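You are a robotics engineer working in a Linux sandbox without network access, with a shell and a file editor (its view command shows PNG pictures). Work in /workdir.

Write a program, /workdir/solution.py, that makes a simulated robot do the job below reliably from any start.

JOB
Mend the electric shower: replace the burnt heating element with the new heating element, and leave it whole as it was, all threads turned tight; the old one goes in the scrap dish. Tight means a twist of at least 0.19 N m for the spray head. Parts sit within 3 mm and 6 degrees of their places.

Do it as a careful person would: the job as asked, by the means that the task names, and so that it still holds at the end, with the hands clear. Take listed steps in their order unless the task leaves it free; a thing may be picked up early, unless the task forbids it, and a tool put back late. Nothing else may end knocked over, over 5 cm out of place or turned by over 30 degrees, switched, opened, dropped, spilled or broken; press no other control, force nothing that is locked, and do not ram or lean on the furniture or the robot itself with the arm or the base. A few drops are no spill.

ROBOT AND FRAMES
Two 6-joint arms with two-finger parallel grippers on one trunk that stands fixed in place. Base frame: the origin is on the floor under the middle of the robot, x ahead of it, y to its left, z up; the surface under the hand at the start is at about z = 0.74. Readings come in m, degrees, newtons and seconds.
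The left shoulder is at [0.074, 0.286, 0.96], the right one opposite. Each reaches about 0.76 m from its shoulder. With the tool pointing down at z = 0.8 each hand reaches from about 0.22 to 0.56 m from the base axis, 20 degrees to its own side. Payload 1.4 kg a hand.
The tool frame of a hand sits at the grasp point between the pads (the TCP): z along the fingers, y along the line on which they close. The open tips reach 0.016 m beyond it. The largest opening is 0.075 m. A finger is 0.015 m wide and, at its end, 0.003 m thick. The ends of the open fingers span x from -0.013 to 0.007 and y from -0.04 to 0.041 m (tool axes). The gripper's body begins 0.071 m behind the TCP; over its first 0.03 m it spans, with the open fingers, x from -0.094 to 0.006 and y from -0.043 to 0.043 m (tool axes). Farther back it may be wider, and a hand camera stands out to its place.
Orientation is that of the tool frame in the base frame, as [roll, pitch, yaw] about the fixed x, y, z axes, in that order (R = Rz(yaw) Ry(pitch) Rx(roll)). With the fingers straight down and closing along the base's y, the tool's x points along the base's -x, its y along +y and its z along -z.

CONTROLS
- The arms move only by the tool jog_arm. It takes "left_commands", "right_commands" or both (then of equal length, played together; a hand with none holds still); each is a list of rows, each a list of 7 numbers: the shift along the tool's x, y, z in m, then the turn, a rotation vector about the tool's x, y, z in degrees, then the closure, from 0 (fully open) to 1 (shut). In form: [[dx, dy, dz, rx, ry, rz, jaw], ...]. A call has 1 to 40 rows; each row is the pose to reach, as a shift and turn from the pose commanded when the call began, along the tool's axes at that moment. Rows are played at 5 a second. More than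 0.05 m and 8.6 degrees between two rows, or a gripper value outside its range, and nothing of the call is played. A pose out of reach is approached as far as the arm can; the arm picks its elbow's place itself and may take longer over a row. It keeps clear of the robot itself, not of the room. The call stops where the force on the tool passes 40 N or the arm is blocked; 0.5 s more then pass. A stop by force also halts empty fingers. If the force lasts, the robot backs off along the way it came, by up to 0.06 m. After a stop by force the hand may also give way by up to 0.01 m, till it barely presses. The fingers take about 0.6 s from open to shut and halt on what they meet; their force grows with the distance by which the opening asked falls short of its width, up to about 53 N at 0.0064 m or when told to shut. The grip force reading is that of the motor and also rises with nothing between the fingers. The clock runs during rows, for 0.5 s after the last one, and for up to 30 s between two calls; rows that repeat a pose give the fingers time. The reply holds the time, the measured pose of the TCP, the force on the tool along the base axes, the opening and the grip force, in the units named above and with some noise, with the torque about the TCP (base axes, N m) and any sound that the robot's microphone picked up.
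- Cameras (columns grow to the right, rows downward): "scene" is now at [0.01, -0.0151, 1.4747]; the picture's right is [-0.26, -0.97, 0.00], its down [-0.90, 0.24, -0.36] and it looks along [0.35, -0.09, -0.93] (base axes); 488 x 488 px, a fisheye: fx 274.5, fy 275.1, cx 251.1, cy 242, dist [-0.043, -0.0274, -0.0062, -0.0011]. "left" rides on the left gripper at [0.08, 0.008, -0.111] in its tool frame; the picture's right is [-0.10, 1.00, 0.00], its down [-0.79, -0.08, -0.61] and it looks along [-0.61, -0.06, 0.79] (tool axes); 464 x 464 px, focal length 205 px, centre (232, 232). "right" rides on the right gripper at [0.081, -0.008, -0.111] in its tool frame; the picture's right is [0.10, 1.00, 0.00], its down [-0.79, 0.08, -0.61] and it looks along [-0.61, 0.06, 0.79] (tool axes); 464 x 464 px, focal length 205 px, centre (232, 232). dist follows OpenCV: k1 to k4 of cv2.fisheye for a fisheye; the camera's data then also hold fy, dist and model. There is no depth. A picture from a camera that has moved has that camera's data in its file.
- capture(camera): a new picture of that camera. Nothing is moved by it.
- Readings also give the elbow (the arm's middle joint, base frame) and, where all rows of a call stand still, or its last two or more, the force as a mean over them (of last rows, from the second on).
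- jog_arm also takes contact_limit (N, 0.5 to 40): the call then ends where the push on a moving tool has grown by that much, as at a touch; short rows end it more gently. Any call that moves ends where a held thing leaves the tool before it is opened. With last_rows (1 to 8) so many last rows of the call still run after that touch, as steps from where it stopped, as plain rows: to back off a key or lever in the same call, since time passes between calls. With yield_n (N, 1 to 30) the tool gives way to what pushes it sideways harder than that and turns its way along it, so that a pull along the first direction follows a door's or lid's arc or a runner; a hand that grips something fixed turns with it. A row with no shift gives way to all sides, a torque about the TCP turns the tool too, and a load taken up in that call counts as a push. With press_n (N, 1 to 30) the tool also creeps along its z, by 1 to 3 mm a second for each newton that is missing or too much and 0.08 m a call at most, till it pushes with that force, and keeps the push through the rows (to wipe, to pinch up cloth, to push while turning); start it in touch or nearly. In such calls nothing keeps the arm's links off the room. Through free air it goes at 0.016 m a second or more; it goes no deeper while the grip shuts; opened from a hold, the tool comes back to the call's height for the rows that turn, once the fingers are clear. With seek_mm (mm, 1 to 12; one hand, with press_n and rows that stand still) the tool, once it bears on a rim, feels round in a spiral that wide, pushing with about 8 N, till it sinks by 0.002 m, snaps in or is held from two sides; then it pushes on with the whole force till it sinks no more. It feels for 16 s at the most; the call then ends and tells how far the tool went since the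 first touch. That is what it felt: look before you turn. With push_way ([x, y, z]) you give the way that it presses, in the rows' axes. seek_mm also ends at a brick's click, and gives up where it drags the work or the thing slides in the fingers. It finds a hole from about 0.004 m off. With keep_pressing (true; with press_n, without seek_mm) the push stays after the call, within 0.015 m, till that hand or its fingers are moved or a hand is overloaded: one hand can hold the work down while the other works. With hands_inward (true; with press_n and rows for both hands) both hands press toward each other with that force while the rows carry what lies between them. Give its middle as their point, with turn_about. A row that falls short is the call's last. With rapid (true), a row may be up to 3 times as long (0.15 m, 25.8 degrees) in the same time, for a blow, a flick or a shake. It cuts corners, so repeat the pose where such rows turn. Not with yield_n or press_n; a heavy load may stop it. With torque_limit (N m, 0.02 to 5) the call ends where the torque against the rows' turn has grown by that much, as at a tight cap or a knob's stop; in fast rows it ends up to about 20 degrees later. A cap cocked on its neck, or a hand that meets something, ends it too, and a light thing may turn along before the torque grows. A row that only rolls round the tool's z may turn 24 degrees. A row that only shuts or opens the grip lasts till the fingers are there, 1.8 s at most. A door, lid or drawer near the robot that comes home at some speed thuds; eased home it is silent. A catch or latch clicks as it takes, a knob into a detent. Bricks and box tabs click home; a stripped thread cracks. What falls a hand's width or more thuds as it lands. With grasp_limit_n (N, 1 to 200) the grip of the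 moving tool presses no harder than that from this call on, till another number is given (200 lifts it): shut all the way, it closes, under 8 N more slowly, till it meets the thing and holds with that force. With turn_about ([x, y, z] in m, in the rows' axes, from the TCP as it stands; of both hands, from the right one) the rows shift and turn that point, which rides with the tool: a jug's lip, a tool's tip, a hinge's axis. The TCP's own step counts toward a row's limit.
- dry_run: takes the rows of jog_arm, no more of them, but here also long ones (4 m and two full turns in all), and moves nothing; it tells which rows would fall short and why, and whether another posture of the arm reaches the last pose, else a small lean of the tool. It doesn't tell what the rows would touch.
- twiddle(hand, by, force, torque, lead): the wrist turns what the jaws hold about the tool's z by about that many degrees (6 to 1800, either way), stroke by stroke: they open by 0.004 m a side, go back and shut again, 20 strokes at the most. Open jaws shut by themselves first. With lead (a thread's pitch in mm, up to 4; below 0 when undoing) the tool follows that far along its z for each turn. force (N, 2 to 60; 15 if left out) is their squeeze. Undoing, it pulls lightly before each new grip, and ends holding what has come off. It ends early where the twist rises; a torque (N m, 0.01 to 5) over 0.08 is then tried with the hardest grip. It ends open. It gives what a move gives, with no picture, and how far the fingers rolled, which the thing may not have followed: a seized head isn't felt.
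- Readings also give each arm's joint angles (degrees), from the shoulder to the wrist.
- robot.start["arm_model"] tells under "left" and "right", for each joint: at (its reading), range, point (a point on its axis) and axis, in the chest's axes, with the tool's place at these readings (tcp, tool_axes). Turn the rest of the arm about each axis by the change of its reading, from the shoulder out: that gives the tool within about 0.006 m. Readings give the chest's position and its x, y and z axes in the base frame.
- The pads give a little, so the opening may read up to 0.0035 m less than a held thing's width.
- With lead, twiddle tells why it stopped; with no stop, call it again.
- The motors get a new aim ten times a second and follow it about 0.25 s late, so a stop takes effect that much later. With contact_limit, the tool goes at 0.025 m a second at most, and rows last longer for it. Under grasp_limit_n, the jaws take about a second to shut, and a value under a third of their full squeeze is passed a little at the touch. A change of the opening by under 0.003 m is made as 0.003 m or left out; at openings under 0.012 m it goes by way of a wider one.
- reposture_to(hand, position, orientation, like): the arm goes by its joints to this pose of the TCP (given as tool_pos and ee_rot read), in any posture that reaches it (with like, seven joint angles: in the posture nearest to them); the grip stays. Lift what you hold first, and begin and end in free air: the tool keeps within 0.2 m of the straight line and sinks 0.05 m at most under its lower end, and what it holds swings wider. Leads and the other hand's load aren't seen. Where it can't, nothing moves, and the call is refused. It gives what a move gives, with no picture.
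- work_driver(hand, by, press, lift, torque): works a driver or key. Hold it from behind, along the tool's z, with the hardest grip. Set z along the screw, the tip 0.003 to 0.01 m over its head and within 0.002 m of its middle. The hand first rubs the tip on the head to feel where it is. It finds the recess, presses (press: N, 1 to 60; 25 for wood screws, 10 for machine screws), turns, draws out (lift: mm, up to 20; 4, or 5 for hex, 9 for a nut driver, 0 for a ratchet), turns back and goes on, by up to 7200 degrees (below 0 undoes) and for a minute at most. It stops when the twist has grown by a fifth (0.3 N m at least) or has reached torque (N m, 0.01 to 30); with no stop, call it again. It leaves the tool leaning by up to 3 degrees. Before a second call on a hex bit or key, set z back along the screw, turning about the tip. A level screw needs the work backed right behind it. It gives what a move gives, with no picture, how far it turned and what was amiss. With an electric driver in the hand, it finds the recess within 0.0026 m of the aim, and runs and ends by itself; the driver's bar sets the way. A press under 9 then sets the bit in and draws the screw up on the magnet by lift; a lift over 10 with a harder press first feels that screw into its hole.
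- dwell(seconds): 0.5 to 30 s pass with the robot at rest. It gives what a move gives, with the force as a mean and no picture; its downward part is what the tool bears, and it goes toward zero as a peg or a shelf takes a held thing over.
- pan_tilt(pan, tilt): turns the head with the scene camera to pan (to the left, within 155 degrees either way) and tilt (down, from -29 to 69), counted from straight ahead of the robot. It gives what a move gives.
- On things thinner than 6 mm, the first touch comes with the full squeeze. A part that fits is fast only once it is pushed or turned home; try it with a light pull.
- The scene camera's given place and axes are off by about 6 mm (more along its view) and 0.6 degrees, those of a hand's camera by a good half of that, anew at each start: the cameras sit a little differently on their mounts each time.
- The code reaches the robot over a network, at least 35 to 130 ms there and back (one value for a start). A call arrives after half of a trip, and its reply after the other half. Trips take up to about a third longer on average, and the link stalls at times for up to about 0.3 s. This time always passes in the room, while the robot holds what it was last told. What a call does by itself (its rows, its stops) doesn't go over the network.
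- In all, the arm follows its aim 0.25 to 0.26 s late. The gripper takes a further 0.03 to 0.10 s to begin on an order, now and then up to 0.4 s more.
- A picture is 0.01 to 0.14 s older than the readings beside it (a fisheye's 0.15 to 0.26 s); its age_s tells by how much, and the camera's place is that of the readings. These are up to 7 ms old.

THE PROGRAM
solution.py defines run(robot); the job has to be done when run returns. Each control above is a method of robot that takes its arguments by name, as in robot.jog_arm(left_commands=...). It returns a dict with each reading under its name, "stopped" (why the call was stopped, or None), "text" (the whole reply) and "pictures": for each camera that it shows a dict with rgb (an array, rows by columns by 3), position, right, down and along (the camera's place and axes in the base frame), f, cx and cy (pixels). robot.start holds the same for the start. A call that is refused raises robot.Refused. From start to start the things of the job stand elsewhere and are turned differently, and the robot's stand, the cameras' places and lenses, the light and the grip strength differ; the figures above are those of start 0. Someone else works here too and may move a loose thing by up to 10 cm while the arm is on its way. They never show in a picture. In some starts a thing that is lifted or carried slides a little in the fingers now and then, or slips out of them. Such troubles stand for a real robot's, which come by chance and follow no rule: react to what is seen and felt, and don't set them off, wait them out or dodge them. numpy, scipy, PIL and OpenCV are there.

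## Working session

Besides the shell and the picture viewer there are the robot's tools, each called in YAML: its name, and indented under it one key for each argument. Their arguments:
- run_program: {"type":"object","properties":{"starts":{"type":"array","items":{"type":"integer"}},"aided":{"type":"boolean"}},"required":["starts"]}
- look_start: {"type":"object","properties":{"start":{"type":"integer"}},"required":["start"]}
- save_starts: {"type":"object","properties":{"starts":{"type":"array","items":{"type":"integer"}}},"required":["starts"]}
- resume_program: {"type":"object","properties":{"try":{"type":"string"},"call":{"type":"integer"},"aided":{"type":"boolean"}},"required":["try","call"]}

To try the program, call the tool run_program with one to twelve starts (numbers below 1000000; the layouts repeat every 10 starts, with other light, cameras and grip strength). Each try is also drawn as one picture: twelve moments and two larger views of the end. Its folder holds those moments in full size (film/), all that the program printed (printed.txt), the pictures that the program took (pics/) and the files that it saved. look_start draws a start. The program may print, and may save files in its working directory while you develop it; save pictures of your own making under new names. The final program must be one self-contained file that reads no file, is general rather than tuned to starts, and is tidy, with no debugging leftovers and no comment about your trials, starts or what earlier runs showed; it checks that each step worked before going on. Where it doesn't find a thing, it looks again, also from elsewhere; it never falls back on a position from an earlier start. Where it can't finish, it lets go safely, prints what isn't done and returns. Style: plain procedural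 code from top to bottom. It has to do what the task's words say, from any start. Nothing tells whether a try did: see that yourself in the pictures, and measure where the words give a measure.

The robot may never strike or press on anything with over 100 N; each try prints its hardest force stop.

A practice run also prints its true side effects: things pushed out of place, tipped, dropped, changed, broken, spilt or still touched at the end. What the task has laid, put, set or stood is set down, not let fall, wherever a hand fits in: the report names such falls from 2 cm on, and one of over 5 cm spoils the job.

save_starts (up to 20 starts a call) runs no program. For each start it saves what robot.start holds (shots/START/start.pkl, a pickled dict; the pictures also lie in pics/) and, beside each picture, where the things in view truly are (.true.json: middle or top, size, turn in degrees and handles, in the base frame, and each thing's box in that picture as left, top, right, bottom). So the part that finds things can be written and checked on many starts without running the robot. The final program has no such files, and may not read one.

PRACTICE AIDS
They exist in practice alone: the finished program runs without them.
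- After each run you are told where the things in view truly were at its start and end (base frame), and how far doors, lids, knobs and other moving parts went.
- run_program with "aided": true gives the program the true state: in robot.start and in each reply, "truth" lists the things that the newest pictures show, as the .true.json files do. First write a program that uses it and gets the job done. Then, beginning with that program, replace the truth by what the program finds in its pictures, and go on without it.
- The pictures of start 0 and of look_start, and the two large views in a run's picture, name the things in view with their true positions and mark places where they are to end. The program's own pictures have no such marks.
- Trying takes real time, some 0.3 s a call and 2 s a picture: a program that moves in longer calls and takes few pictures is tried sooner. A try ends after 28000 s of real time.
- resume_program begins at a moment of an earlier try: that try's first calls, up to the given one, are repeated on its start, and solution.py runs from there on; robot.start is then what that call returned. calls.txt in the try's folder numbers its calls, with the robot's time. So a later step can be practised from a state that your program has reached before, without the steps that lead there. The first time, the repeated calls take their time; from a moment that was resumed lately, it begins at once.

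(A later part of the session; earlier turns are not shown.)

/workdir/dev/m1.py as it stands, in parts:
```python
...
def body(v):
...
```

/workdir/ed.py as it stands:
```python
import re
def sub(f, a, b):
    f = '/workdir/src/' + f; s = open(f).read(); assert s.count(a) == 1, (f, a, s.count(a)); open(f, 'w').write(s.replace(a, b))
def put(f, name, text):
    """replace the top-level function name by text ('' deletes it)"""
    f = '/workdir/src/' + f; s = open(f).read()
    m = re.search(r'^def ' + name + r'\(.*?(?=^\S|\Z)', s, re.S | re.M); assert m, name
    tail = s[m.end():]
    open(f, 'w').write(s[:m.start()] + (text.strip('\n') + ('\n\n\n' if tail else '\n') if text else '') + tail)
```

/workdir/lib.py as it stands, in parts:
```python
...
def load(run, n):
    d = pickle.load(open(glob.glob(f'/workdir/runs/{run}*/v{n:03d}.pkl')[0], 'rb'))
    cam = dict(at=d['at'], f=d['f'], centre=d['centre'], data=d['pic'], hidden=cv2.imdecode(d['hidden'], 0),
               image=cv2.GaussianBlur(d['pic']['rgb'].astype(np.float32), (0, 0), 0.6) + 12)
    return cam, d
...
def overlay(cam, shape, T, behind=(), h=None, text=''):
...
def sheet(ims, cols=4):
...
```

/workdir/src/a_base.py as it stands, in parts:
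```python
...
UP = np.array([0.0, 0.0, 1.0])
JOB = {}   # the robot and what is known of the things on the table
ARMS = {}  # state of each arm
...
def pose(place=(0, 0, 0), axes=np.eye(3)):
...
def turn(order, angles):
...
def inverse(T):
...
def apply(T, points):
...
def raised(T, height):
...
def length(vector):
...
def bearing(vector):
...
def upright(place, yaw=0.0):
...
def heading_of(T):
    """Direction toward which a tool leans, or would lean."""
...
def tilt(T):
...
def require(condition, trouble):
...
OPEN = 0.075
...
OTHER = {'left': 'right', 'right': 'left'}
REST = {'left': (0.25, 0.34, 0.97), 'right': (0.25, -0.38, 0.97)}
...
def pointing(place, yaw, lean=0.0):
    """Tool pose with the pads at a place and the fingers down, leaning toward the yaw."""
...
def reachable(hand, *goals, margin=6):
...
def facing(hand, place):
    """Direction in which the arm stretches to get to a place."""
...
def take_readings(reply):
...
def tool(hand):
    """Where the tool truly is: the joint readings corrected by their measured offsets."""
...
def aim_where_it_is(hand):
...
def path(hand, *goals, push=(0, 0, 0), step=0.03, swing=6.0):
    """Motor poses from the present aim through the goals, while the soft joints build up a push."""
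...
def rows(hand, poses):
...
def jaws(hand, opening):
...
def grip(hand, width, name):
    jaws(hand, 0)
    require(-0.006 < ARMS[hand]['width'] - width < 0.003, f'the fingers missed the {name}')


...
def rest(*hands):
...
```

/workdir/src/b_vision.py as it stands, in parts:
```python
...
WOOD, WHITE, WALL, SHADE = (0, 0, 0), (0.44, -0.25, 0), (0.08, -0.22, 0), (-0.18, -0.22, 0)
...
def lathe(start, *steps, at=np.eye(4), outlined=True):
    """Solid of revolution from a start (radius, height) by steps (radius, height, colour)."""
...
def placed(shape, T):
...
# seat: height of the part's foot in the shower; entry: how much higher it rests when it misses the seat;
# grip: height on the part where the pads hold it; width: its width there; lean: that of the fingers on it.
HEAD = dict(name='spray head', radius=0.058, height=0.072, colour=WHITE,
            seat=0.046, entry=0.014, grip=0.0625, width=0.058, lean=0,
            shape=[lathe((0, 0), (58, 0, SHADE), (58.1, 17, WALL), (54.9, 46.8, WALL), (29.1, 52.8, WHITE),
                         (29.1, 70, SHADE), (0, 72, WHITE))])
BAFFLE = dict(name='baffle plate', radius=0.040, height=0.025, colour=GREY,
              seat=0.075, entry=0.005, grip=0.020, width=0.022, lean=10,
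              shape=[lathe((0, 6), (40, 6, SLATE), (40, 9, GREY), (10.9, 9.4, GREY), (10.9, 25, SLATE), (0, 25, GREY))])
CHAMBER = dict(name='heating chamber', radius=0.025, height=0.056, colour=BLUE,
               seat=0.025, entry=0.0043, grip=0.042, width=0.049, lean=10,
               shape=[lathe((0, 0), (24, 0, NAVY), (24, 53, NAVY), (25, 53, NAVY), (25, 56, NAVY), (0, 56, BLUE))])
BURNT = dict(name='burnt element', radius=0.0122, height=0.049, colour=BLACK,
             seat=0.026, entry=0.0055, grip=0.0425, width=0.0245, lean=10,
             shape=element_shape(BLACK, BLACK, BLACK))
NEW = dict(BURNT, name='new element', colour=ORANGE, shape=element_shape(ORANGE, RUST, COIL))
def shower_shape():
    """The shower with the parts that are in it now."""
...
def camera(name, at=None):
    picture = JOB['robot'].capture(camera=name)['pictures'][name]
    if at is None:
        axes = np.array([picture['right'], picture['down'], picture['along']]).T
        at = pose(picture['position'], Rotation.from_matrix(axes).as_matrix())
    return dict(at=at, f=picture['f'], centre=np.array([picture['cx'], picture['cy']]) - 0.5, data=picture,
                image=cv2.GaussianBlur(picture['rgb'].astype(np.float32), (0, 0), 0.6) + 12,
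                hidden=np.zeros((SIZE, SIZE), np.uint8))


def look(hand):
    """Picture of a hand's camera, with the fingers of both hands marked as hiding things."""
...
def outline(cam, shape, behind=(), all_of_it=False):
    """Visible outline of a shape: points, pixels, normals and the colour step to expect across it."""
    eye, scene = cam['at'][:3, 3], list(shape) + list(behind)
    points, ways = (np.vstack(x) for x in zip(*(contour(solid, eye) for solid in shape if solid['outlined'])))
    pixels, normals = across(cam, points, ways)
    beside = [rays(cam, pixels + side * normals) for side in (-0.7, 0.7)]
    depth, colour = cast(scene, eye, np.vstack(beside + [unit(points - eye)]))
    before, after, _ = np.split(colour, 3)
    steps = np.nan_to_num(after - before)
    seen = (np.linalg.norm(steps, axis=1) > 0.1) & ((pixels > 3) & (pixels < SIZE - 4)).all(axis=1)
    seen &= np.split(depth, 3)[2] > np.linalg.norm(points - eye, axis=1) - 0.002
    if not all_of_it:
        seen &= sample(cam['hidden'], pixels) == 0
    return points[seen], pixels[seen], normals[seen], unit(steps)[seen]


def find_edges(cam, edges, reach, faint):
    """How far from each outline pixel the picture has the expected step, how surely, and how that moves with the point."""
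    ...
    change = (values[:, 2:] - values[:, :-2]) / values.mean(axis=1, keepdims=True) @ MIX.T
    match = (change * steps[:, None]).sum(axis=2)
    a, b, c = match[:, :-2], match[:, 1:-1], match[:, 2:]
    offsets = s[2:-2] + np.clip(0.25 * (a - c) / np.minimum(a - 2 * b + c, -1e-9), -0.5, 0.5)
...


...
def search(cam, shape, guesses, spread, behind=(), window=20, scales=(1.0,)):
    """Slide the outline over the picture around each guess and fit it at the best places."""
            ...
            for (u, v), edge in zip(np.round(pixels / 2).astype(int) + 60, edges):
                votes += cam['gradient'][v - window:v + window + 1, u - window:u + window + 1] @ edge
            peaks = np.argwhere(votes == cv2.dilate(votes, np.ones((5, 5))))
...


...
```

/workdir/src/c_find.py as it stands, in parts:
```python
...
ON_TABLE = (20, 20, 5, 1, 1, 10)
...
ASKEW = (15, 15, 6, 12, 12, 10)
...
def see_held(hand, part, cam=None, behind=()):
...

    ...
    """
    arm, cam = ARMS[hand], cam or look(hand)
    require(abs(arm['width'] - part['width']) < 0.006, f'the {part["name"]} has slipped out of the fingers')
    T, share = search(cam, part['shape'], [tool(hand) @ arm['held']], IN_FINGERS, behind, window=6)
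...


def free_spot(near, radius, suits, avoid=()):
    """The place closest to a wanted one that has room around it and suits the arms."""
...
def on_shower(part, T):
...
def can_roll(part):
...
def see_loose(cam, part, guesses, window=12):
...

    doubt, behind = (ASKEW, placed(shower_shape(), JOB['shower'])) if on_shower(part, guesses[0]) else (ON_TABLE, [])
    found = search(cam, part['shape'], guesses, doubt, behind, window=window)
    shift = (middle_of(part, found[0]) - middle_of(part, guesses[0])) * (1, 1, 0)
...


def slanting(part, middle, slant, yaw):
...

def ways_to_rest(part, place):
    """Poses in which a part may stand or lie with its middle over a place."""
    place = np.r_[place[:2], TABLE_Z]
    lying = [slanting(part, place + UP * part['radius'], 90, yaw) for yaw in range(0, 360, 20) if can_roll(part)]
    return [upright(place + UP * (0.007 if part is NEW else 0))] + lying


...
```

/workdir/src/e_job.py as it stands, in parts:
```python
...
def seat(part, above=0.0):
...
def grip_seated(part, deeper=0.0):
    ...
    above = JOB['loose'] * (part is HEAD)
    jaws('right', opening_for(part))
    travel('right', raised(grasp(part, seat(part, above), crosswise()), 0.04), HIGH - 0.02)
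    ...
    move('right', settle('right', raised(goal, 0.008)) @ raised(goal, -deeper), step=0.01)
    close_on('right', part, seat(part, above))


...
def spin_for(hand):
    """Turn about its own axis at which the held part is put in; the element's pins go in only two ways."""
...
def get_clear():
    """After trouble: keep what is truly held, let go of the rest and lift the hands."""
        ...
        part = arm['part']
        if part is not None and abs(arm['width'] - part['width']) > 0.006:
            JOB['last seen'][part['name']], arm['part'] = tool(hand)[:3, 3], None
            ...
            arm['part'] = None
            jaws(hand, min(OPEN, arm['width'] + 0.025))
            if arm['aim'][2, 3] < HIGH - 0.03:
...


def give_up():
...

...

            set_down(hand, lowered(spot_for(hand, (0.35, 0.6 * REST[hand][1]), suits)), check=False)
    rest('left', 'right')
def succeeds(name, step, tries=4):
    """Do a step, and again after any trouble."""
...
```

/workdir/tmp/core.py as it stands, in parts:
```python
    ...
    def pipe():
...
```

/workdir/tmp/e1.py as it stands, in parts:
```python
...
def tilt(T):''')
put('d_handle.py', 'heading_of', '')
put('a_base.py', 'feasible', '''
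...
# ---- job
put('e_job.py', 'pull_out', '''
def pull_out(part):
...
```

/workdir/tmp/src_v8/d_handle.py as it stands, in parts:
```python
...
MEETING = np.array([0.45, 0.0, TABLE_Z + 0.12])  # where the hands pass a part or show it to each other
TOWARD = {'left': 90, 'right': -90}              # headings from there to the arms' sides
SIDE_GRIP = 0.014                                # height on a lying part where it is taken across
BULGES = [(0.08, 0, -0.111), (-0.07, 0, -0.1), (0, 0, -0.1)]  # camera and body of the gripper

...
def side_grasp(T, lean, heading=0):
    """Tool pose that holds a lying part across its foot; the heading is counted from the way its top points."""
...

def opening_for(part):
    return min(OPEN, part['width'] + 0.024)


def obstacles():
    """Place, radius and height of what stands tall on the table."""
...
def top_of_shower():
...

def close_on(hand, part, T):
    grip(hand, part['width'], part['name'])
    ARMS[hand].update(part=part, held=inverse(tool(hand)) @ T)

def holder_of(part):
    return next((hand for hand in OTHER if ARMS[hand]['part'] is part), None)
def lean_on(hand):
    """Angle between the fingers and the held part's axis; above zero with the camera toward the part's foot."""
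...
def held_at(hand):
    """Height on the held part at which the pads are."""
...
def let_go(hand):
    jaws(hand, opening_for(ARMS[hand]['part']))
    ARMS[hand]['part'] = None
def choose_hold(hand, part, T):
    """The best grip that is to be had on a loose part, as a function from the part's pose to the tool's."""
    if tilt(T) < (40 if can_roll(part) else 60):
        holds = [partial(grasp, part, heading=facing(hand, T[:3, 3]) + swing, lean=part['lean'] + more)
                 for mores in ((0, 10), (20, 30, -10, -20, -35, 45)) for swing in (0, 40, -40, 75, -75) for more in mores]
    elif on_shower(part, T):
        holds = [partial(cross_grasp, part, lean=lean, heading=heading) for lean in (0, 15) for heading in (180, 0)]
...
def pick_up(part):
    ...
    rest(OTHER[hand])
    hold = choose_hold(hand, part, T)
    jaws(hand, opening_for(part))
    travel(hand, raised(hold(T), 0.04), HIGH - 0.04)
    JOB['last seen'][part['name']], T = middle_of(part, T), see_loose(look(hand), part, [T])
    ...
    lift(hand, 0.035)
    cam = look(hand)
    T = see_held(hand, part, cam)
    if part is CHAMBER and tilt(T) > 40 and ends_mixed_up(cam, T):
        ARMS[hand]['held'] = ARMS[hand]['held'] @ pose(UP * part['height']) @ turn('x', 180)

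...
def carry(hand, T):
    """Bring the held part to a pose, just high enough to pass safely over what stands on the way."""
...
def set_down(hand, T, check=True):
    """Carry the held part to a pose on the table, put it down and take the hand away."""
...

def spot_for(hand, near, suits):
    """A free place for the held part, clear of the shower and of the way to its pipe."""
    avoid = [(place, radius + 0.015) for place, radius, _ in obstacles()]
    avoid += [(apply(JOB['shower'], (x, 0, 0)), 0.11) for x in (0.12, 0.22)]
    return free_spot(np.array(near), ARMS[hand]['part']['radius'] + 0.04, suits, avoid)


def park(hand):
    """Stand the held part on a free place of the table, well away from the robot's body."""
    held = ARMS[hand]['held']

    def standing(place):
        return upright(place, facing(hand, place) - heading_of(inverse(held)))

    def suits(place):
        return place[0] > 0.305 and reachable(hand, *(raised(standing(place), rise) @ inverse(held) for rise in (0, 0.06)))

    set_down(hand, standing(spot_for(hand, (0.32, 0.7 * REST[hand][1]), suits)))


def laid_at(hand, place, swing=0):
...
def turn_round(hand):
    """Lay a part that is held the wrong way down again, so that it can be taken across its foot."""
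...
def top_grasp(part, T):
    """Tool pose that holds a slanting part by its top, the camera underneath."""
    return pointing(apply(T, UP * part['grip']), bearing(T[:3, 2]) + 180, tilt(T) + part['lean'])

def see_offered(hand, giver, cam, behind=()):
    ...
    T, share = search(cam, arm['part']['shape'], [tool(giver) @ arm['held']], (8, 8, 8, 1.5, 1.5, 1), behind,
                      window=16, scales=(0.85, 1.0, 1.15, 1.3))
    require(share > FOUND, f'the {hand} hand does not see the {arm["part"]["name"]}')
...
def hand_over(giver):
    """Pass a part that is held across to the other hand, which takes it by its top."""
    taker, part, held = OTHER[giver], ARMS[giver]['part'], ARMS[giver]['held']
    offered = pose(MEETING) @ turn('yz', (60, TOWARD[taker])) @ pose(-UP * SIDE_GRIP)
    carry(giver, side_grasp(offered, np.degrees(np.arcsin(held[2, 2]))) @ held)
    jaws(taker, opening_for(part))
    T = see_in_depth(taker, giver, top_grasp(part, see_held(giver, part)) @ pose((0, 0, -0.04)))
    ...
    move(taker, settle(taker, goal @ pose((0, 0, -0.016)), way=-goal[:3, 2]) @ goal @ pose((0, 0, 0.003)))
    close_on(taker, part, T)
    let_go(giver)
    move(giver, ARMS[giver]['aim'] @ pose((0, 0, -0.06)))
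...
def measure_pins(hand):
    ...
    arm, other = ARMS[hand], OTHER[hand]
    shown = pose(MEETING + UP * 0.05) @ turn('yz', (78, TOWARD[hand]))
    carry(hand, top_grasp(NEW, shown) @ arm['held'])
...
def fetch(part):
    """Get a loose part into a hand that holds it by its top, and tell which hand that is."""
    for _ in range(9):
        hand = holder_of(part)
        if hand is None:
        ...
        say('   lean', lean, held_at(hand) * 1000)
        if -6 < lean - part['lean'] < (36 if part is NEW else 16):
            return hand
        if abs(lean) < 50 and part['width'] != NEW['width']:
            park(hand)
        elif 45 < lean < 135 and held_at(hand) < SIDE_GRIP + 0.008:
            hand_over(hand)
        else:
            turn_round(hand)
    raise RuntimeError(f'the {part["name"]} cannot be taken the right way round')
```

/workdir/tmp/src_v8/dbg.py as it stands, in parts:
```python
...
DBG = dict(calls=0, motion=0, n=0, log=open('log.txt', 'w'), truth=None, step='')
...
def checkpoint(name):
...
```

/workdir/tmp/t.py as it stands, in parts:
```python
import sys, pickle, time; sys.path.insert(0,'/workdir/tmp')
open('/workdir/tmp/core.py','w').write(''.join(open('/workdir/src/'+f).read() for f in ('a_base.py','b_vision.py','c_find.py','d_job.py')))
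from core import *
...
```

View /workdir/tmp/m.png

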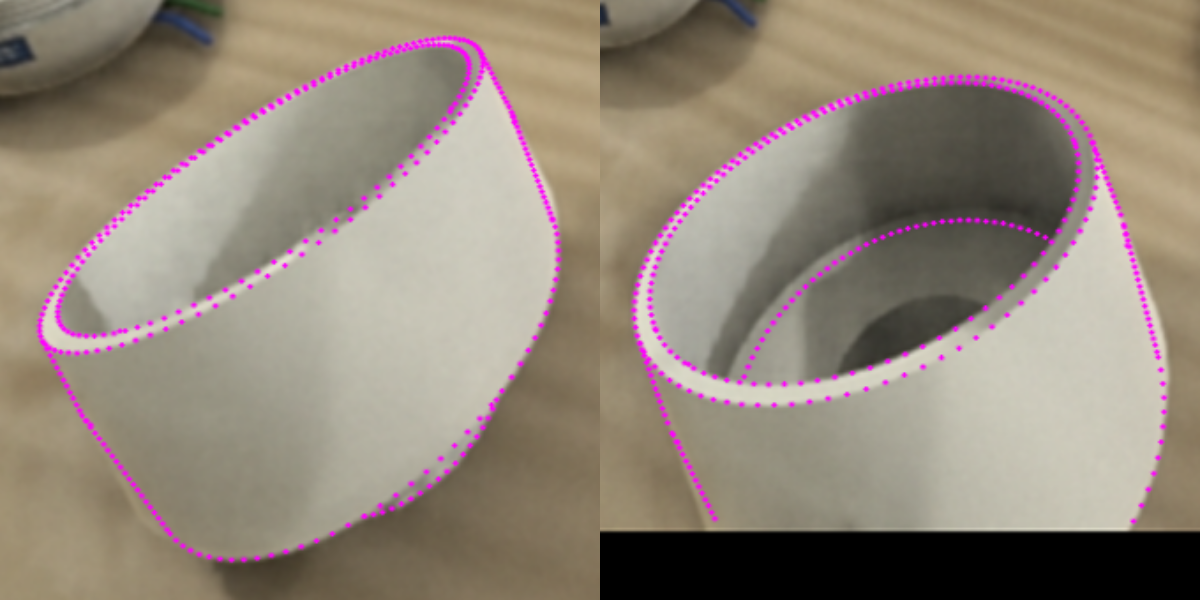

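```bash
cd /workdir && python3 - <<'EOF'
from ed import *
sub('b_vision.py',"""            shape=[lathe((0, 0), (58, 0, SHADE), (58.1, 17, WALL), (54.9, 46.8, WALL), (29.1, 52.8, WHITE),
                         (29.1, 70, SHADE), (0, 72, WHITE))])""","""            shape=[lathe((0, 42), (53, 42, SHADE), (54, 0, SHADE), (58, 0, WALL), (58.1, 17, WALL), (54.9, 46.8, WALL),
                         (29.1, 52.8, WHITE), (29.1, 70, SHADE), (0, 72, WHITE))])""")
# width at the time of gripping
sub('a_base.py',"""    require(-0.006 < ARMS[hand]['width'] - width < 0.003, f'the fingers missed the {name}')
""","""    require(max(0.001, width - 0.006) < ARMS[hand]['width'] < width + 0.003, f'the fingers missed the {name}')
    ARMS[hand]['gripped'] = ARMS[hand]['width']


def still_grips(hand):
    arm = ARMS[hand]
    return arm['width'] > 0.001 and abs(arm['width'] - arm['gripped']) < 0.006
""")
sub('c_find.py',"require(abs(arm['width'] - part['width']) < 0.006, f'the","require(still_grips(hand), f'the")
sub('e_job.py',"if part is not None and abs(arm['width'] - part['width']) > 0.006:","if part is not None and not still_grips(hand):")
sub('c_find.py',"""    lying = [slanting(part, place + UP * part['radius'], 90, yaw) for yaw in range(0, 360, 20) if can_roll(part)]
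    return [upright(place + UP * (0.007 if part is NEW else 0))] + lying
""","""    lying = [slanting(part, place + UP * height, slant, yaw)
             for slant, height in part['lies'] for yaw in range(0, 360, 20 if slant < 180 else 360)]
    return [upright(place + UP * (0.007 if part is NEW else 0))] + lying
""")
sub('b_vision.py',"lean: that of the fingers on it.","lean: that of the fingers on it;\n# lies: slant and height of its middle for each way in which it may lie on the table.")
sub('b_vision.py',"width=0.058, lean=0,\n","width=0.058, lean=0,\n            lies=[(35, 0.062), (60, 0.068), (90, 0.058), (136, 0.046), (180, 0.036)],\n")
sub('b_vision.py',"width=0.022, lean=10,\n","width=0.022, lean=10, lies=[],\n")
sub('b_vision.py',"width=0.049, lean=10,\n","width=0.049, lean=10, lies=[(90, 0.025)],\n")
sub('b_vision.py',"width=0.0245, lean=10,\n","width=0.0245, lean=10, lies=[(90, 0.0122)],\n")
sub('c_find.py',"""    doubt, behind = (ASKEW, placed(shower_shape(), JOB['shower'])) if on_shower(part, guesses[0]) else (ON_TABLE, [])
""","""    propped = on_shower(part, guesses[0]) or (part is HEAD and tilt(guesses[-1]) > 5)
    doubt, behind = (ASKEW, placed(shower_shape(), JOB['shower'])) if propped else (ON_TABLE, [])
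""")
sub('d_handle.py','''def opening_for(part):
    return min(OPEN, part['width'] + 0.024)
''','''def wall_grasp(T, heading, lean, side):
    """Tool pose that pinches the wall of the upturned spray head, to one side of its middle."""
    return pointing(apply(T, UP * 0.007), heading, lean) @ pose((0, side * (HEAD['radius'] - HEAD_WALL / 2), 0))


def upturned(part, T):
    return part is HEAD and tilt(T) > 110


def opening_for(width):
    return min(OPEN, width + 0.024)
''')
sub('d_handle.py',"BULGES = [","HEAD_WALL = 0.004                                # thickness of the spray head's wall\nBULGES = [")
put('d_handle.py','close_on','''def close_on(hand, part, T, width):
    grip(hand, width, part['name'])
    ARMS[hand].update(part=part, held=inverse(tool(hand)) @ T)
''')
sub('d_handle.py',"jaws(hand, opening_for(ARMS[hand]['part']))","jaws(hand, opening_for(ARMS[hand]['gripped']))")
sub('d_handle.py',"""    if tilt(T) < (40 if can_roll(part) else 60):
        holds = [partial(grasp, part, heading=facing(hand, T[:3, 3]) + swing, lean=part['lean'] + more)
                 for mores in ((0, 10), (20, 30, -10, -20, -35, 45)) for swing in (0, 40, -40, 75, -75) for more in mores]
""","""    headings = [facing(hand, T[:3, 3]) + swing for swing in (0, 40, -40, 75, -75)]
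    if tilt(T) < (40 if can_roll(part) else 60):
        holds = [partial(grasp, part, heading=heading, lean=part['lean'] + more)
                 for mores in ((0, 10), (20, 30, -10, -20, -35, 45)) for heading in headings for more in mores]
    elif upturned(part, T):
        way, level = bearing(T[:3, 2]), [(heading, -18) for heading in headings]
        stances = level if tilt(T) > 165 else [(way, 162 - tilt(T)), (way + 180, -15), (way + 180, 0)]
        holds = [partial(wall_grasp, heading=heading, lean=lean, side=side) for heading, lean in stances for side in (1, -1)]
        holds = [hold for hold in holds if length(hold(T)[:2, 3] - JOB['shower'][:2, 3]) > 0.09]
""")
sub('d_handle.py',"""    hold = choose_hold(hand, part, T)
    jaws(hand, opening_for(part))
""","""    hold, width = choose_hold(hand, part, T), HEAD_WALL if upturned(part, T) else part['width']
    jaws(hand, opening_for(width))
""")
sub('d_handle.py',"    close_on(hand, part, T)\n","    close_on(hand, part, T, width)\n")
sub('d_handle.py',"    close_on(taker, part, T)\n","    close_on(taker, part, T, part['width'])\n")
sub('d_handle.py',"jaws(taker, opening_for(part))","jaws(taker, opening_for(part['width']))")
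sub('e_job.py',"jaws('right', opening_for(part))","jaws('right', opening_for(part['width']))")
sub('e_job.py',"close_on('right', part, seat(part, above))","close_on('right', part, seat(part, above), part['width'])")
sub('e_job.py',"jaws(hand, min(OPEN, arm['width'] + 0.025))","jaws(hand, opening_for(arm['width']))")
sub('d_handle.py',"""    offered = pose(MEETING) @ turn('yz', (60, TOWARD[taker])) @ pose(-UP * SIDE_GRIP)
    carry(giver, side_grasp(offered, np.degrees(np.arcsin(held[2, 2]))) @ held)
""","""    carry(giver, pointing(MEETING + UP * 0.08 * (part is HEAD), TOWARD[taker], min(85, lean_on(giver) - 60)) @ held)
""")
sub('d_handle.py',"Pass a part that is held across to the other hand,","Pass a part that is held by its foot to the other hand,")
put('d_handle.py','spot_for','''def spot_for(hand, near, suits):
    """A free place for the held part, clear of the shower and, if the part is to stay there, of the way to its pipe."""
    part, avoid = ARMS[hand]['part'], [(place, radius + 0.015) for place, radius, _ in obstacles()]
    if can_fit(hand, part):
        avoid += [(apply(JOB['shower'], (x, 0, 0)), 0.11) for x in (0.12, 0.22)]
    return free_spot(np.array(near), part['radius'] + 0.04, suits, avoid)
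''')
sub('d_handle.py','''def holder_of(part):''','''def can_fit(hand, part):
    """Only the right hand can put on the spray head, as the left one has to watch."""
    return hand == 'right' or part is not HEAD


def holder_of(part):''')
put('d_handle.py','park','''def park(hand):
    """Stand the held part on its lower end on a free place of the table, well away from the robot's body."""
    part, held = ARMS[hand]['part'], ARMS[hand]['held']
    end_up = flipped(part) if abs(lean_on(hand)) > 90 else np.eye(4)

    def standing(place):
        return upright(place, facing(hand, place) - heading_of(end_up @ inverse(held))) @ end_up

    def suits(place):
        return place[0] > 0.305 and reachable(hand, *(raised(standing(place), rise) @ inverse(held) for rise in (0, 0.06)))

    set_down(hand, standing(spot_for(hand, (0.32, 0.7 * REST[hand][1]), suits)))
''')
sub('c_find.py','''def ways_to_rest(part, place):''','''def flipped(part):
    return pose(UP * part['height']) @ turn('y', 180)


def ways_to_rest(part, place):''')
sub('d_handle.py',"ARMS[hand]['held'] @ pose(UP * part['height']) @ turn('x', 180)","ARMS[hand]['held'] @ flipped(part)")
sub('d_handle.py',"""        if -6 < lean - part['lean'] < (36 if part is NEW else 16):
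            return hand
        if abs(lean) < 50 and part['width'] != NEW['width']:
            park(hand)
        elif 45 < lean < 135 and held_at(hand) < SIDE_GRIP + 0.008:
            hand_over(hand)
        else:
            turn_round(hand)
""","""        if -6 < lean - part['lean'] < (36 if part is NEW else 16) and can_fit(hand, part):
            return hand
        if 45 < lean < (172 if part is HEAD else 135) and held_at(hand) < SIDE_GRIP + 0.008 and part is not BAFFLE:
            hand_over(hand)
        elif not can_roll(part) or (part is CHAMBER and abs(lean) < 50):
            park(hand)
        else:
            turn_round(hand)
""")
sub('d_handle.py',"    for _ in range(9):\n        hand = holder_of(part)","    for _ in range(12):\n        hand = holder_of(part)")
EOF
cat tmp/x4.py; cat > tmp/x7.py <<'EOF'
def drop(part, d, way):
    hand = fetch(part); rest(OTHER[hand])
    T = seat(part, top_of_shower() + 0.026 - part['seat']) @ spin_for(hand)
    carry(hand, T)
    v = apply(turn('z', way), (1, 0, 0))
    poses = path(hand, pose(0.18 * v) @ ARMS[hand]['aim'], step=0.0205)
    r = rows(hand, poses); start = ARMS[hand]['sent'][:3, 3]
    for row, P in zip(r[hand + '_commands'], poses):
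        if length(P[:3, 3] - start) > d - 0.001: row[6] = 0.0
    take_readings(JOB['robot'].jog_arm(**r)); ARMS[hand].update(sent=poses[-1], jaw=0.0)
    if JOB['reply']['stopped']: aim_where_it_is(hand); ARMS[hand]['stopped'] = True
    JOB['robot'].dwell(seconds=2)
    get_clear(); JOB['last seen'][part['name']] = start + (d + 0.03) * v
    rest(hand); JOB['robot'].capture(camera='scene')
    t = next((t for t in DBG['truth'] if t['name'].split()[0] == part['name'].split()[0] and 'centre' in t), None)
    print('DROP', d, way, t and (np.round((np.array(t['centre']) - JOB['shower'][:3, 3]) * 1000), t['tilt']))
def experiment():
    rng = np.random.default_rng(int(abs(ARMS['right']['offset'][0]) * 1e6) + SEED)
    for k in range(COUNT):
        drop(PART, rng.choice(DS), int(rng.uniform(-125, -70))); checkpoint(f'd{k}')
        t0 = JOB['reply']['time']
        if not succeeds('recover', partial(put_aside, PART), tries=3): return
        print('  recovered in', round(JOB['reply']['time'] - t0))
EOF
(cat tmp/x7.py; echo "PART, COUNT, SEED, DS = HEAD, 4, 0, [0.04, 0.06, 0.08, 0.10]") > tmp/x8.py; python3 mk.py from=056_start63:5,056_start65:5,056_start67:5,056_start70:5 last=5 exp=tmp/x8.py
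```

```text
def experiment():
    rest('left', 'right')
    holds = [(0, 10), (0, 0), (0, -15), (0,-30), (40, 0), (-40, 0), (75, 25), (-75, 25), (100, 20), (-100, 20), (0, 25), (0, 40)]
    real = DBG['log']; 
    for y in (-0.45, -0.35, -0.27, -0.2, -0.13, -0.06, 0.02):
        line = ''
        for x in (0.16, 0.19, 0.22, 0.25, 0.28, 0.5, 0.56, 0.62):
            T = upright((x, y, TABLE_Z)); DBG['log'] = open('/dev/null', 'w')
            ok = ''
            for k, (s, l) in enumerate(holds):
                G = grasp(CHAMBER, T, facing('right', T[:3, 3]) + s, l)
                if feasible('right', raised(G, 0.04), G, margin=4):
                    ok += 'abcdefghijkl'[k]
                    if len(ok) > 2: break
            line += f'{x}:{ok:4s}'; DBG['log'] = real
        say('MAP', y, line)
resume 056_start63 call 94
resume 056_start65 call 95
resume 056_start67 call 94
resume 056_start70 call 97
```

```bash
cd /workdir && sed -i 's/^    rng = np.random/    get_clear(); rng = np.random/' tmp/x7.py && (cat tmp/x7.py; echo "PART, COUNT, SEED, DS = HEAD, 4, 0, [0.04, 0.06, 0.08, 0.10]") > tmp/x8.py; python3 mk.py from=056_start63:5,056_start65:5,056_start67:5,056_start70:5 last=5 exp=tmp/x8.py
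```

```text
resume 056_start63 call 94
resume 056_start65 call 95
resume 056_start67 call 94
resume 056_start70 call 97
```

resume_program:
  try: "056_start63"
  call: 94
  aided: true

```text
start 63: the program ran to its end; ended at 237 s after 65 calls; force stops 0; side effects: wj spray is still touched; picture: runs/058_start63/film.png
truly, at the start (base frame, m): electric shower middle [0.504, -0.083, 0.77], turned -94.0 degrees; new heating element middle [0.464, -0.263, 0.771], turned -89.0 degrees; spray head middle [0.503, -0.101, 0.822], turned -94.0 degrees; scrap dish top [0.486, 0.239, 0.744], turned -64.0 degrees; card holder middle [0.464, -0.263, 0.747], turned -89.0 degrees; scrap dish middle [0.486, 0.239, 0.752], turned -64.0 degrees
truly, at the end (base frame, m): electric shower middle [0.378, -0.022, 0.77], turned -74.0 degrees; baffle plate middle [0.383, -0.038, 0.828], turned -71.0 degrees; new heating element middle [0.465, -0.264, 0.771], turned -90.0 degrees; heating chamber middle [0.383, -0.039, 0.793], turned -74.0 degrees; spray head middle [0.503, 0.026, 0.944], turned 163.0 degrees; scrap dish top [0.486, 0.239, 0.744], turned -64.0 degrees; scrap dish middle [0.486, 0.239, 0.752], turned -64.0 degrees; card holder middle [0.465, -0.263, 0.747], turned -89.0 degrees; leaflet middle [0.833, -0.1, 0.873], turned -91.0 degrees
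truly, parts that move: kitchen light switch slides from 0 (shut) to 4 (open) mm: -0 at the start, -0 to -0 on the way, -0 at the end
The shower is mended.
DROP 0.06 -83 (array([  -7., -210.,   36.]), 180)
Trouble in the step "recover": the left hand does not see the spray head
Trouble in the step "recover": the left hand does not see the spray head
Trouble in the step "recover": the left hand does not see the spray head
```

resume_program:
  try: "056_start65"
  call: 95
  aided: true

```text
start 65: the program ran to its end; ended at 233 s after 60 calls; force stops 0; side effects: wj spray is still touched; picture: runs/059_start65/film.png
truly, at the start (base frame, m): electric shower middle [0.493, -0.101, 0.77], turned -110.0 degrees; new heating element middle [0.497, -0.357, 0.771], turned -100.0 degrees; spray head middle [0.487, -0.117, 0.822], turned -110.0 degrees; scrap dish top [0.505, 0.119, 0.744], turned -93.0 degrees; card holder middle [0.497, -0.357, 0.747], turned -100.0 degrees; scrap dish middle [0.505, 0.119, 0.752], turned -93.0 degrees
truly, at the end (base frame, m): electric shower middle [0.384, -0.025, 0.77], turned -75.0 degrees; baffle plate middle [0.388, -0.043, 0.828], turned -75.0 degrees; new heating element middle [0.497, -0.357, 0.771], turned -100.0 degrees; spray head middle [0.507, 0.019, 0.944], turned -4.0 degrees; scrap dish top [0.505, 0.119, 0.744], turned -93.0 degrees; scrap dish middle [0.505, 0.119, 0.752], turned -93.0 degrees; card holder middle [0.497, -0.357, 0.747], turned -100.0 degrees; leaflet middle [0.82, -0.176, 0.873], turned -90.0 degrees
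The shower is mended.
DROP 0.08 -107 (array([ -93., -236.,   34.]), 179)
Trouble in the step "recover": a place is out of reach of the left hand
Trouble in the step "recover": a place is out of reach of the left hand
Trouble in the step "recover": a place is out of reach of the left hand
```

```bash
cd /workdir && for r in 058_start63 059_start65; do awk '/^== d0/,0' runs/$r/log.txt | grep -v "jaws\|get_clear\|settle" | cut -c1-170 | head -24; echo; done; python3 vs.py 058_start63 -12
```

```text
== d0 call 120 t=196.3 electric  [0.378, -0.022, 0.77] y-74.0 t0 [0.74, 0.8] | baffle pl [0.383, -0.038, 0.828] y-71.0 t0 [0.815, 0.84] | new heati [0.465, -0.264, 0.771]
   dish [493.2 237.1 744. ] [100.6 134.2]
  #125 t200 look_down_at/travel r n7 p[ 392.7 -293.3  889.2] lag[0.5 0.9 2.8][ 0.2 -0.   0. ] F[1.0, 0.3, 1.0] T[0.03, 0.02, 0.0] w0.0746 
v5 locate/see_near/see_loose share 0.51 [ 384.9 -252.6  771.1] yaw179.7 tilt[-37.3  -1.1]
v6 see_near/see_loose/improved share 0.67 [ 370.4 -250.9  809. ] yaw-180.0 tilt[ 0.2 -0.4]
v7 see_near/see_loose/improved share 0.67 [ 370.4 -250.9  809.1] yaw-180.0 tilt[ 0.1 -0.5]
  #129 t207 fetch/pick_up/travel r n7 p[ 367.  -193.2  854.8] lag[ 1.5 -1.3  2.2][ 0.  -0.5  0.3] F[0.7, -0.3, 0.4] T[-0.07, 0.04, 0.07] w0.0279 
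v8 fetch/pick_up/see_loose share 0.88 [ 367.  -249.5  810.9] yaw180.0 tilt[-0.4  0.1]
v9 pick_up/see_loose/improved share 0.88 [ 367.  -249.5  810.8] yaw180.0 tilt[-0.3 -0. ]
v10 pick_up/see_loose/improved share 0.88 [ 367.1 -249.5  811. ] yaw180.0 tilt[-0.4  0.2]
  #133 t211 put_aside/fetch/pick_up r n1 p[ 360.9 -190.4  811.2] lag[-0.5 -2.   1.7][-0.3 -0.   0.1] F[-0.3, -0.1, -1.0] T[-0.02, 0.01, -0.02] w0.0279 
  #135 t213 fetch/pick_up/lift r n3 p[ 361.1 -189.9  839.5] lag[-0.2 -1.4 -5.1][-0.  -0.   0.4] F[2.7, 0.7, -1.4] T[0.02, -0.04, 0.02] w0.005 
v11 fetch/pick_up/see_held share 0.81 [ 373.2 -245.8  838.8] yaw-179.9 tilt[-1.3 -1.7]
   lean 163.31888817021442 8.48948178972442
  #137 t220 fetch/hand_over/carry r n28 p[448.7  -5.6 937.5] lag[-2.5 -1.4 -4.1][-0.5  1.4 -0.5] F[0.0, 0.1, 1.3] T[-0.02, 0.06, -0.06] w0.005 
v12 fetch/hand_over/see_held share 0.66 [501.1 -12.4 940.2] yaw130.6 tilt[ 2.1 56.3]
  #140 t225 hand_over/see_in_depth/travel l n20 p[442.6 107.6 961.6] lag[-1.3  0.8  0. ][ 0.1 -0.2  0.6] F[-1.3, -0.6, -0.3] T[0.03, -0.05, -0.01] w0.0741 
v13 hand_over/see_in_depth/see_offered share 0.42 [504.9 -48.5 935.3] yaw131.2 tilt[ 2.1 56.3]
TROUBLE recover the left hand does not see the spray head
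   lean 164.02046235808382 8.785630792382271
  #146 t229 fetch/hand_over/carry r n1 p[449.3  -4.8 937.6] lag[-1.9 -0.6 -4. ][-0.5  1.4 -0.3] F[0.4, 0.7, -0.4] T[-0.05, 0.08, 0.0] w0.0049 
v14 fetch/hand_over/see_held share 0.66 [502.1 -12.3 940.1] yaw128.2 tilt[ 1.8 56.3]
  #149 t231 hand_over/see_in_depth/travel l n1 p[444.  107.3 962.5] lag[-0.4  0.3  1.2][ 0.2 -0.2  0.2] F[-1.0, -1.0, -0.3] T[-0.03, -0.02, 0.03] w0.0741 
v15 hand_over/see_in_depth/see_offered share 0.42 [505.9 -45.6 934.5] yaw128.4 tilt[ 1.8 56.3]

== d0 call 122 t=199.9 electric  [0.384, -0.025, 0.77] y-75.0 t0 [0.74, 0.8] | baffle pl [0.388, -0.043, 0.828] y-75.0 t0 [0.815, 0.84] | new heati [0.497, -0.357, 0.771]
   dish [505.5 124.  744. ] [132.  99.]
  #127 t203 look_down_at/travel r n5 p[ 288.  -308.7  887.6] lag[0.3 0.  2.2][ 0.4 -0.1  0. ] F[1.6, 0.0, 0.7] T[0.05, 0.02, -0.02] w0.0746 
v5 locate/see_near/see_loose share 0.50 [ 299.5 -267.7  768.7] yaw-159.5 tilt[-35.  -10.6]
v6 see_near/see_loose/improved share 0.70 [ 285.8 -271.8  809.5] yaw180.0 tilt[-0.2 -0.3]
v7 see_near/see_loose/improved share 0.71 [ 285.6 -271.9  809.8] yaw180.0 tilt[-0.5 -0.4]
  #131 t210 fetch/pick_up/travel r n7 p[ 284.1 -219.4  855.2] lag[ 1.1 -1.   2.2][ 0.1 -0.4 -0.2] F[-0.7, -0.6, 1.1] T[-0.01, -0.04, -0.01] w0.0275 
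v8 fetch/pick_up/see_loose share 0.90 [ 284.  -271.5  812.6] yaw180.0 tilt[-0.7 -0.3]
v9 pick_up/see_loose/improved share 0.90 [ 284.  -271.5  812.6] yaw180.0 tilt[-0.7 -0.3]
v10 pick_up/see_loose/improved share 0.90 [ 284.  -271.5  812.6] yaw180.0 tilt[-0.7 -0.3]
  #135 t214 put_aside/fetch/pick_up r n1 p[ 280.9 -218.   813.9] lag[ 0.8 -1.   1.9][-0.2 -0.1  0.1] F[1.6, 0.3, 0.2] T[-0.04, 0.04, 0.01] w0.0275 
  #137 t216 fetch/pick_up/lift r n3 p[ 280.8 -217.7  843.2] lag[ 0.7 -0.6 -4.1][-0.2 -0.2  0.2] F[-0.3, 0.0, -1.8] T[0.02, -0.07, -0.01] w0.0045 
v11 fetch/pick_up/see_held share 0.80 [ 291.1 -268.9  843.5] yaw180.0 tilt[-3.7 -2.9]
   lean 165.99929099546097 8.619484024884455
  #139 t222 fetch/hand_over/carry r n27 p[453.7 -14.  933.9] lag[-2.7 -0.  -4.3][-0.6  1.5 -0.2] F[-1.2, -0.9, -0.7] T[-0.06, 0.06, -0.01] w0.0045 
v12 fetch/hand_over/see_held share 0.71 [498.8 -15.4 939.1] yaw147.9 tilt[ 2.7 57. ]
TROUBLE recover a place is out of reach of the left hand
   lean 169.22880882114106 12.691174567781374
  #146 t227 fetch/hand_over/carry r n1 p[453.1 -12.9 933.5] lag[-3.3  1.1 -4.7][-0.5  1.4 -0.1] F[0.4, -0.6, -0.4] T[-0.08, 0.08, 0.02] w0.0045 
v13 fetch/hand_over/see_held share 0.72 [498.6 -15.6 938.7] yaw149.3 tilt[ 2.8 57. ]
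TROUBLE recover a place is out of reach of the left hand
   lean 169.5188540062069 12.998371458102477
  #153 t232 fetch/hand_over/carry r n1 p[454.6 -14.  935. ] lag[-1.8 -0.  -3.2][-0.4  1.4 -0.3] F[-0.3, -0.2, 0.6] T[-0.07, 0.05, -0.05] w0.0045 
v14 fetch/hand_over/see_held share 0.72 [499.  -15.8 939.7] yaw150.2 tilt[ 2.9 57. ]
```

View /workdir/tmp/m.png

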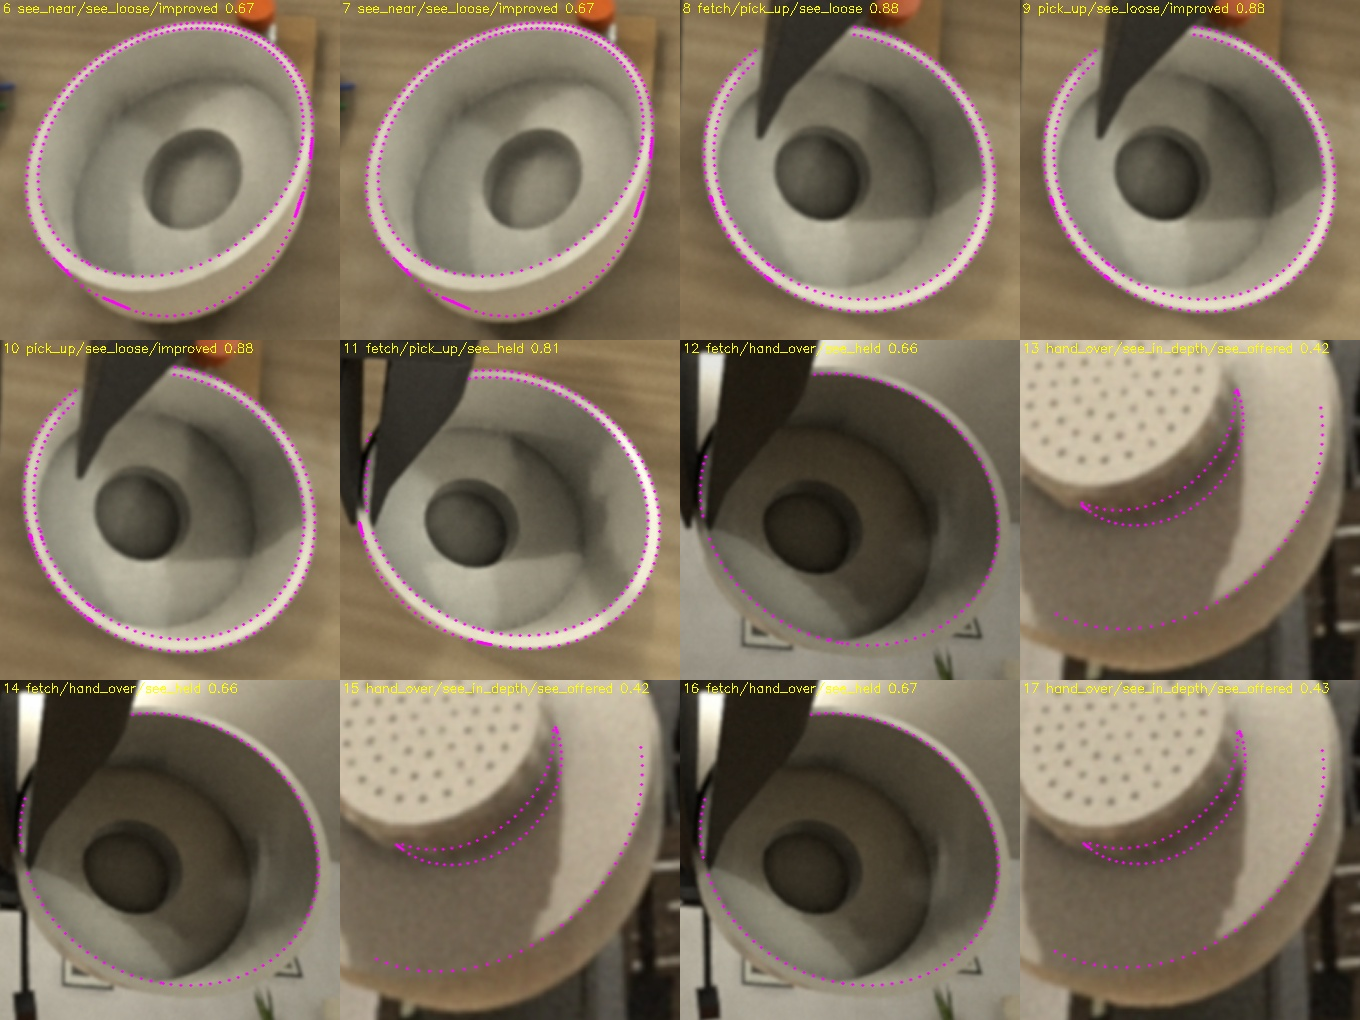

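```bash
cd /workdir && python3 - <<'EOF'
from ed import *
sub('b_vision.py',"    steps = np.nan_to_num(after - before)\n","    steps = np.nan_to_num(after - before, nan=0.3 * cam['any light'])\n")
sub('b_vision.py',"""    match = (change * steps[:, None]).sum(axis=2)
""","""    match = agreement(cam, (change * steps[:, None]).sum(axis=2))
""")
sub('b_vision.py',"votes += cam['gradient'][v - window:v + window + 1, u - window:u + window + 1] @ edge","votes += agreement(cam, cam['gradient'][v - window:v + window + 1, u - window:u + window + 1] @ edge)")
sub('b_vision.py','''def find_edges(''','''def agreement(cam, match):
    """Where the light may come from any side, an edge counts whichever of its sides is the brighter."""
    return np.abs(match) if cam['any light'] else match


def find_edges(''')
sub('b_vision.py',"""    return dict(at=at, f=picture['f'], centre""","""    return dict(at=at, any_light=False, f=picture['f'], centre""")
s=open('src/b_vision.py').read().replace("cam['any light']","cam['any_light']"); open('src/b_vision.py','w').write(s)
sub('d_handle.py',"""        cam = look(hand)
        T, eye = see_offered""","""        cam = dict(look(hand), any_light=ARMS[giver]['part'] is HEAD)
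        T, eye = see_offered""")
sub('d_handle.py',"bearing(T[:3, 2]) + 180, tilt(T) + part['lean'])","bearing(T[:3, 2]) + 180, min(tilt(T), FLATTEST) + part['lean'])")
sub('d_handle.py',"turn('yz', (78, TOWARD[hand]))","turn('yz', (FLATTEST, TOWARD[hand]))")
sub('d_handle.py',"SIDE_GRIP = 0.014 ","FLATTEST = 78                                    # slant to which the wrists can bring a part there\nSIDE_GRIP = 0.014 ")
sub('d_handle.py',"(172 if part is HEAD else 135)","(180 if part is HEAD else 135)")
s=open('lib.py').read().replace("cam = dict(at=d['at'],","cam = dict(any_light=False, at=d['at'],"); open('lib.py','w').write(s)
EOF
cat > tmp/t3.py <<'EOF'
from lib import *
ims=[]
g=load('058_start63',12)[1]['T']
for n,off in ((13,(0,0,0)),(15,(0,0.015,0)),(17,(0.006,-0.015,0.006))):
    cam,d=load('058_start63',n); cam['any_light']=True
    T,sh=search(cam,HEAD['shape'],[pose(off)@g],(8,8,8,1.5,1.5,1),window=16,scales=(0.85,1,1.15,1.3))
    print(sh,T[:3,3]*1000,tilt(T)); ims.append(cv2.resize(overlay(cam,HEAD['shape'],T),(450,450)))
sheet(ims,3)
EOF
python3 - < tmp/t3.py
```

```text
0.6090726499892639 [502.7 -16.2 934.3] 77.01563951338439
0.5530605415368337 [502.7  -5.5 935.6] 79.4879773792079
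0.4707123434712645 [504.3   1.6 933. ] 80.35897402291698
```

View /workdir/tmp/m.png

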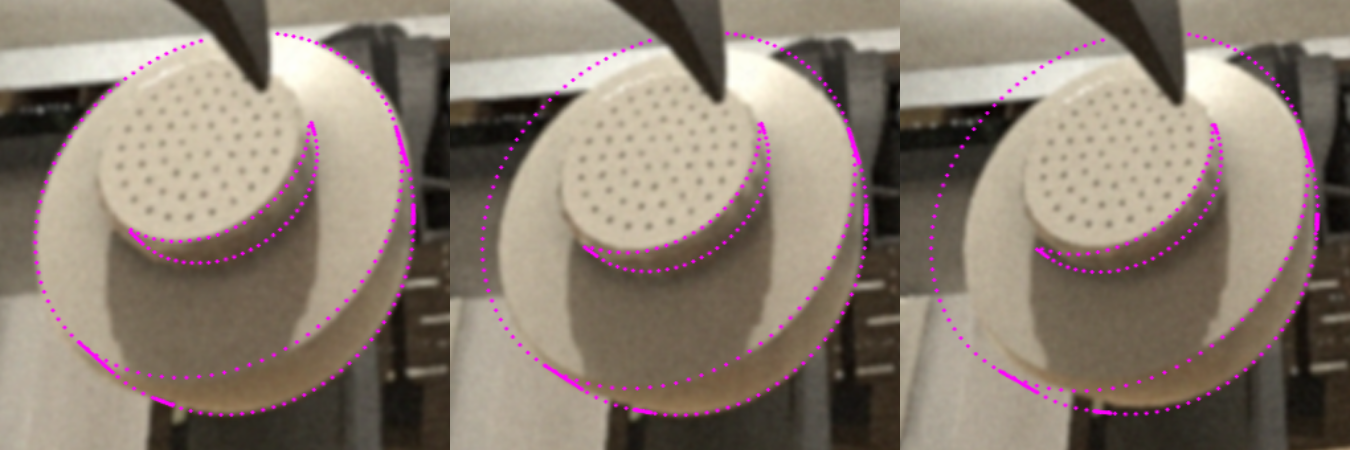

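```bash
cd /workdir && python3 - <<'EOF'
from ed import *
sub('d_handle.py',"window=16, scales=(0.85, 1.0, 1.15, 1.3))","window=16, scales=np.linspace(0.85, 1.3, 4 if can_roll(arm['part']) else 13))")
EOF
sed -i 's/scales=(0.85,1,1.15,1.3)/scales=np.linspace(0.85,1.3,13)/' tmp/t3.py; python3 - < tmp/t3.py; python3 mk.py from=056_start63:5,056_start65:5,056_start67:5,056_start70:5 last=5 exp=tmp/x8.py
```

```text
0.6090726499892639 [502.7 -16.2 934.3] 77.01563951338439
0.6220706170033764 [503.6 -16.2 934.3] 78.81460964861078
0.6040278922687047 [504.  -15.2 932.6] 79.2226045280593
resume 056_start63 call 94
resume 056_start65 call 95
resume 056_start67 call 94
resume 056_start70 call 97
```

resume_program:
  try: "056_start63"
  call: 94
  aided: true

```text
start 63: the program ran to its end; ended at 215 s after 45 calls; force stops 0; side effects: none; picture: runs/060_start63/film.png
truly, at the start (base frame, m): electric shower middle [0.504, -0.083, 0.77], turned -94.0 degrees; new heating element middle [0.464, -0.263, 0.771], turned -89.0 degrees; spray head middle [0.503, -0.101, 0.822], turned -94.0 degrees; scrap dish top [0.486, 0.239, 0.744], turned -64.0 degrees; card holder middle [0.464, -0.263, 0.747], turned -89.0 degrees; scrap dish middle [0.486, 0.239, 0.752], turned -64.0 degrees
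truly, at the end (base frame, m): electric shower middle [0.377, -0.022, 0.77], turned -74.0 degrees; baffle plate middle [0.382, -0.04, 0.828], turned -74.0 degrees; new heating element middle [0.465, -0.263, 0.771], turned -89.0 degrees; heating chamber middle [0.382, -0.039, 0.793], turned -74.0 degrees; spray head middle [0.314, -0.24, 0.785], turned 166.0 degrees; scrap dish top [0.486, 0.239, 0.744], turned -64.0 degrees; card holder middle [0.465, -0.264, 0.747], turned -90.0 degrees; scrap dish middle [0.486, 0.239, 0.752], turned -64.0 degrees
The shower is mended.
DROP 0.06 -83 (array([ -67., -199.,   46.]), 136)
Trouble in the step "recover": a move was stopped: out of reach
Trouble in the step "recover": a move was stopped: out of reach
Trouble in the step "recover": a move was stopped: out of reach
```

resume_program:
  try: "056_start65"
  call: 95
  aided: true

```text
start 65: the program ran to its end; ended at 566 s after 297 calls; force stops 0; side effects: none; picture: runs/061_start65/film.png
truly, at the start (base frame, m): electric shower middle [0.493, -0.101, 0.77], turned -110.0 degrees; new heating element middle [0.497, -0.357, 0.771], turned -100.0 degrees; spray head middle [0.487, -0.117, 0.822], turned -110.0 degrees; scrap dish top [0.505, 0.119, 0.744], turned -93.0 degrees; card holder middle [0.497, -0.357, 0.747], turned -100.0 degrees; scrap dish middle [0.505, 0.119, 0.752], turned -93.0 degrees
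truly, at the end (base frame, m): electric shower middle [0.394, -0.016, 0.77], turned -65.0 degrees; baffle plate middle [0.394, -0.043, 0.83], turned -39.0 degrees; new heating element middle [0.497, -0.357, 0.771], turned -100.0 degrees; heating chamber middle [0.401, -0.032, 0.793], turned -65.0 degrees; spray head middle [0.325, -0.269, 0.776], turned 85.0 degrees; scrap dish top [0.505, 0.119, 0.744], turned -93.0 degrees; card holder middle [0.497, -0.357, 0.747], turned -100.0 degrees; scrap dish middle [0.505, 0.119, 0.752], turned -93.0 degrees
The shower is mended.
DROP 0.08 -107 (array([ -62., -190.,   44.]), 136)
Trouble in the step "recover": the spray head is not to be seen between the fingers
  recovered in 109
DROP 0.04 -101 (array([ -4., -19.,  83.]), 23)
Trouble in the step "recover": the fingers missed the spray head
  recovered in 76
DROP 0.1 -102 (array([-21., -94.,  64.]), 45)
  recovered in 25
DROP 0.06 -81 (array([  2., -34.,  69.]), 50)
  recovered in 87
```

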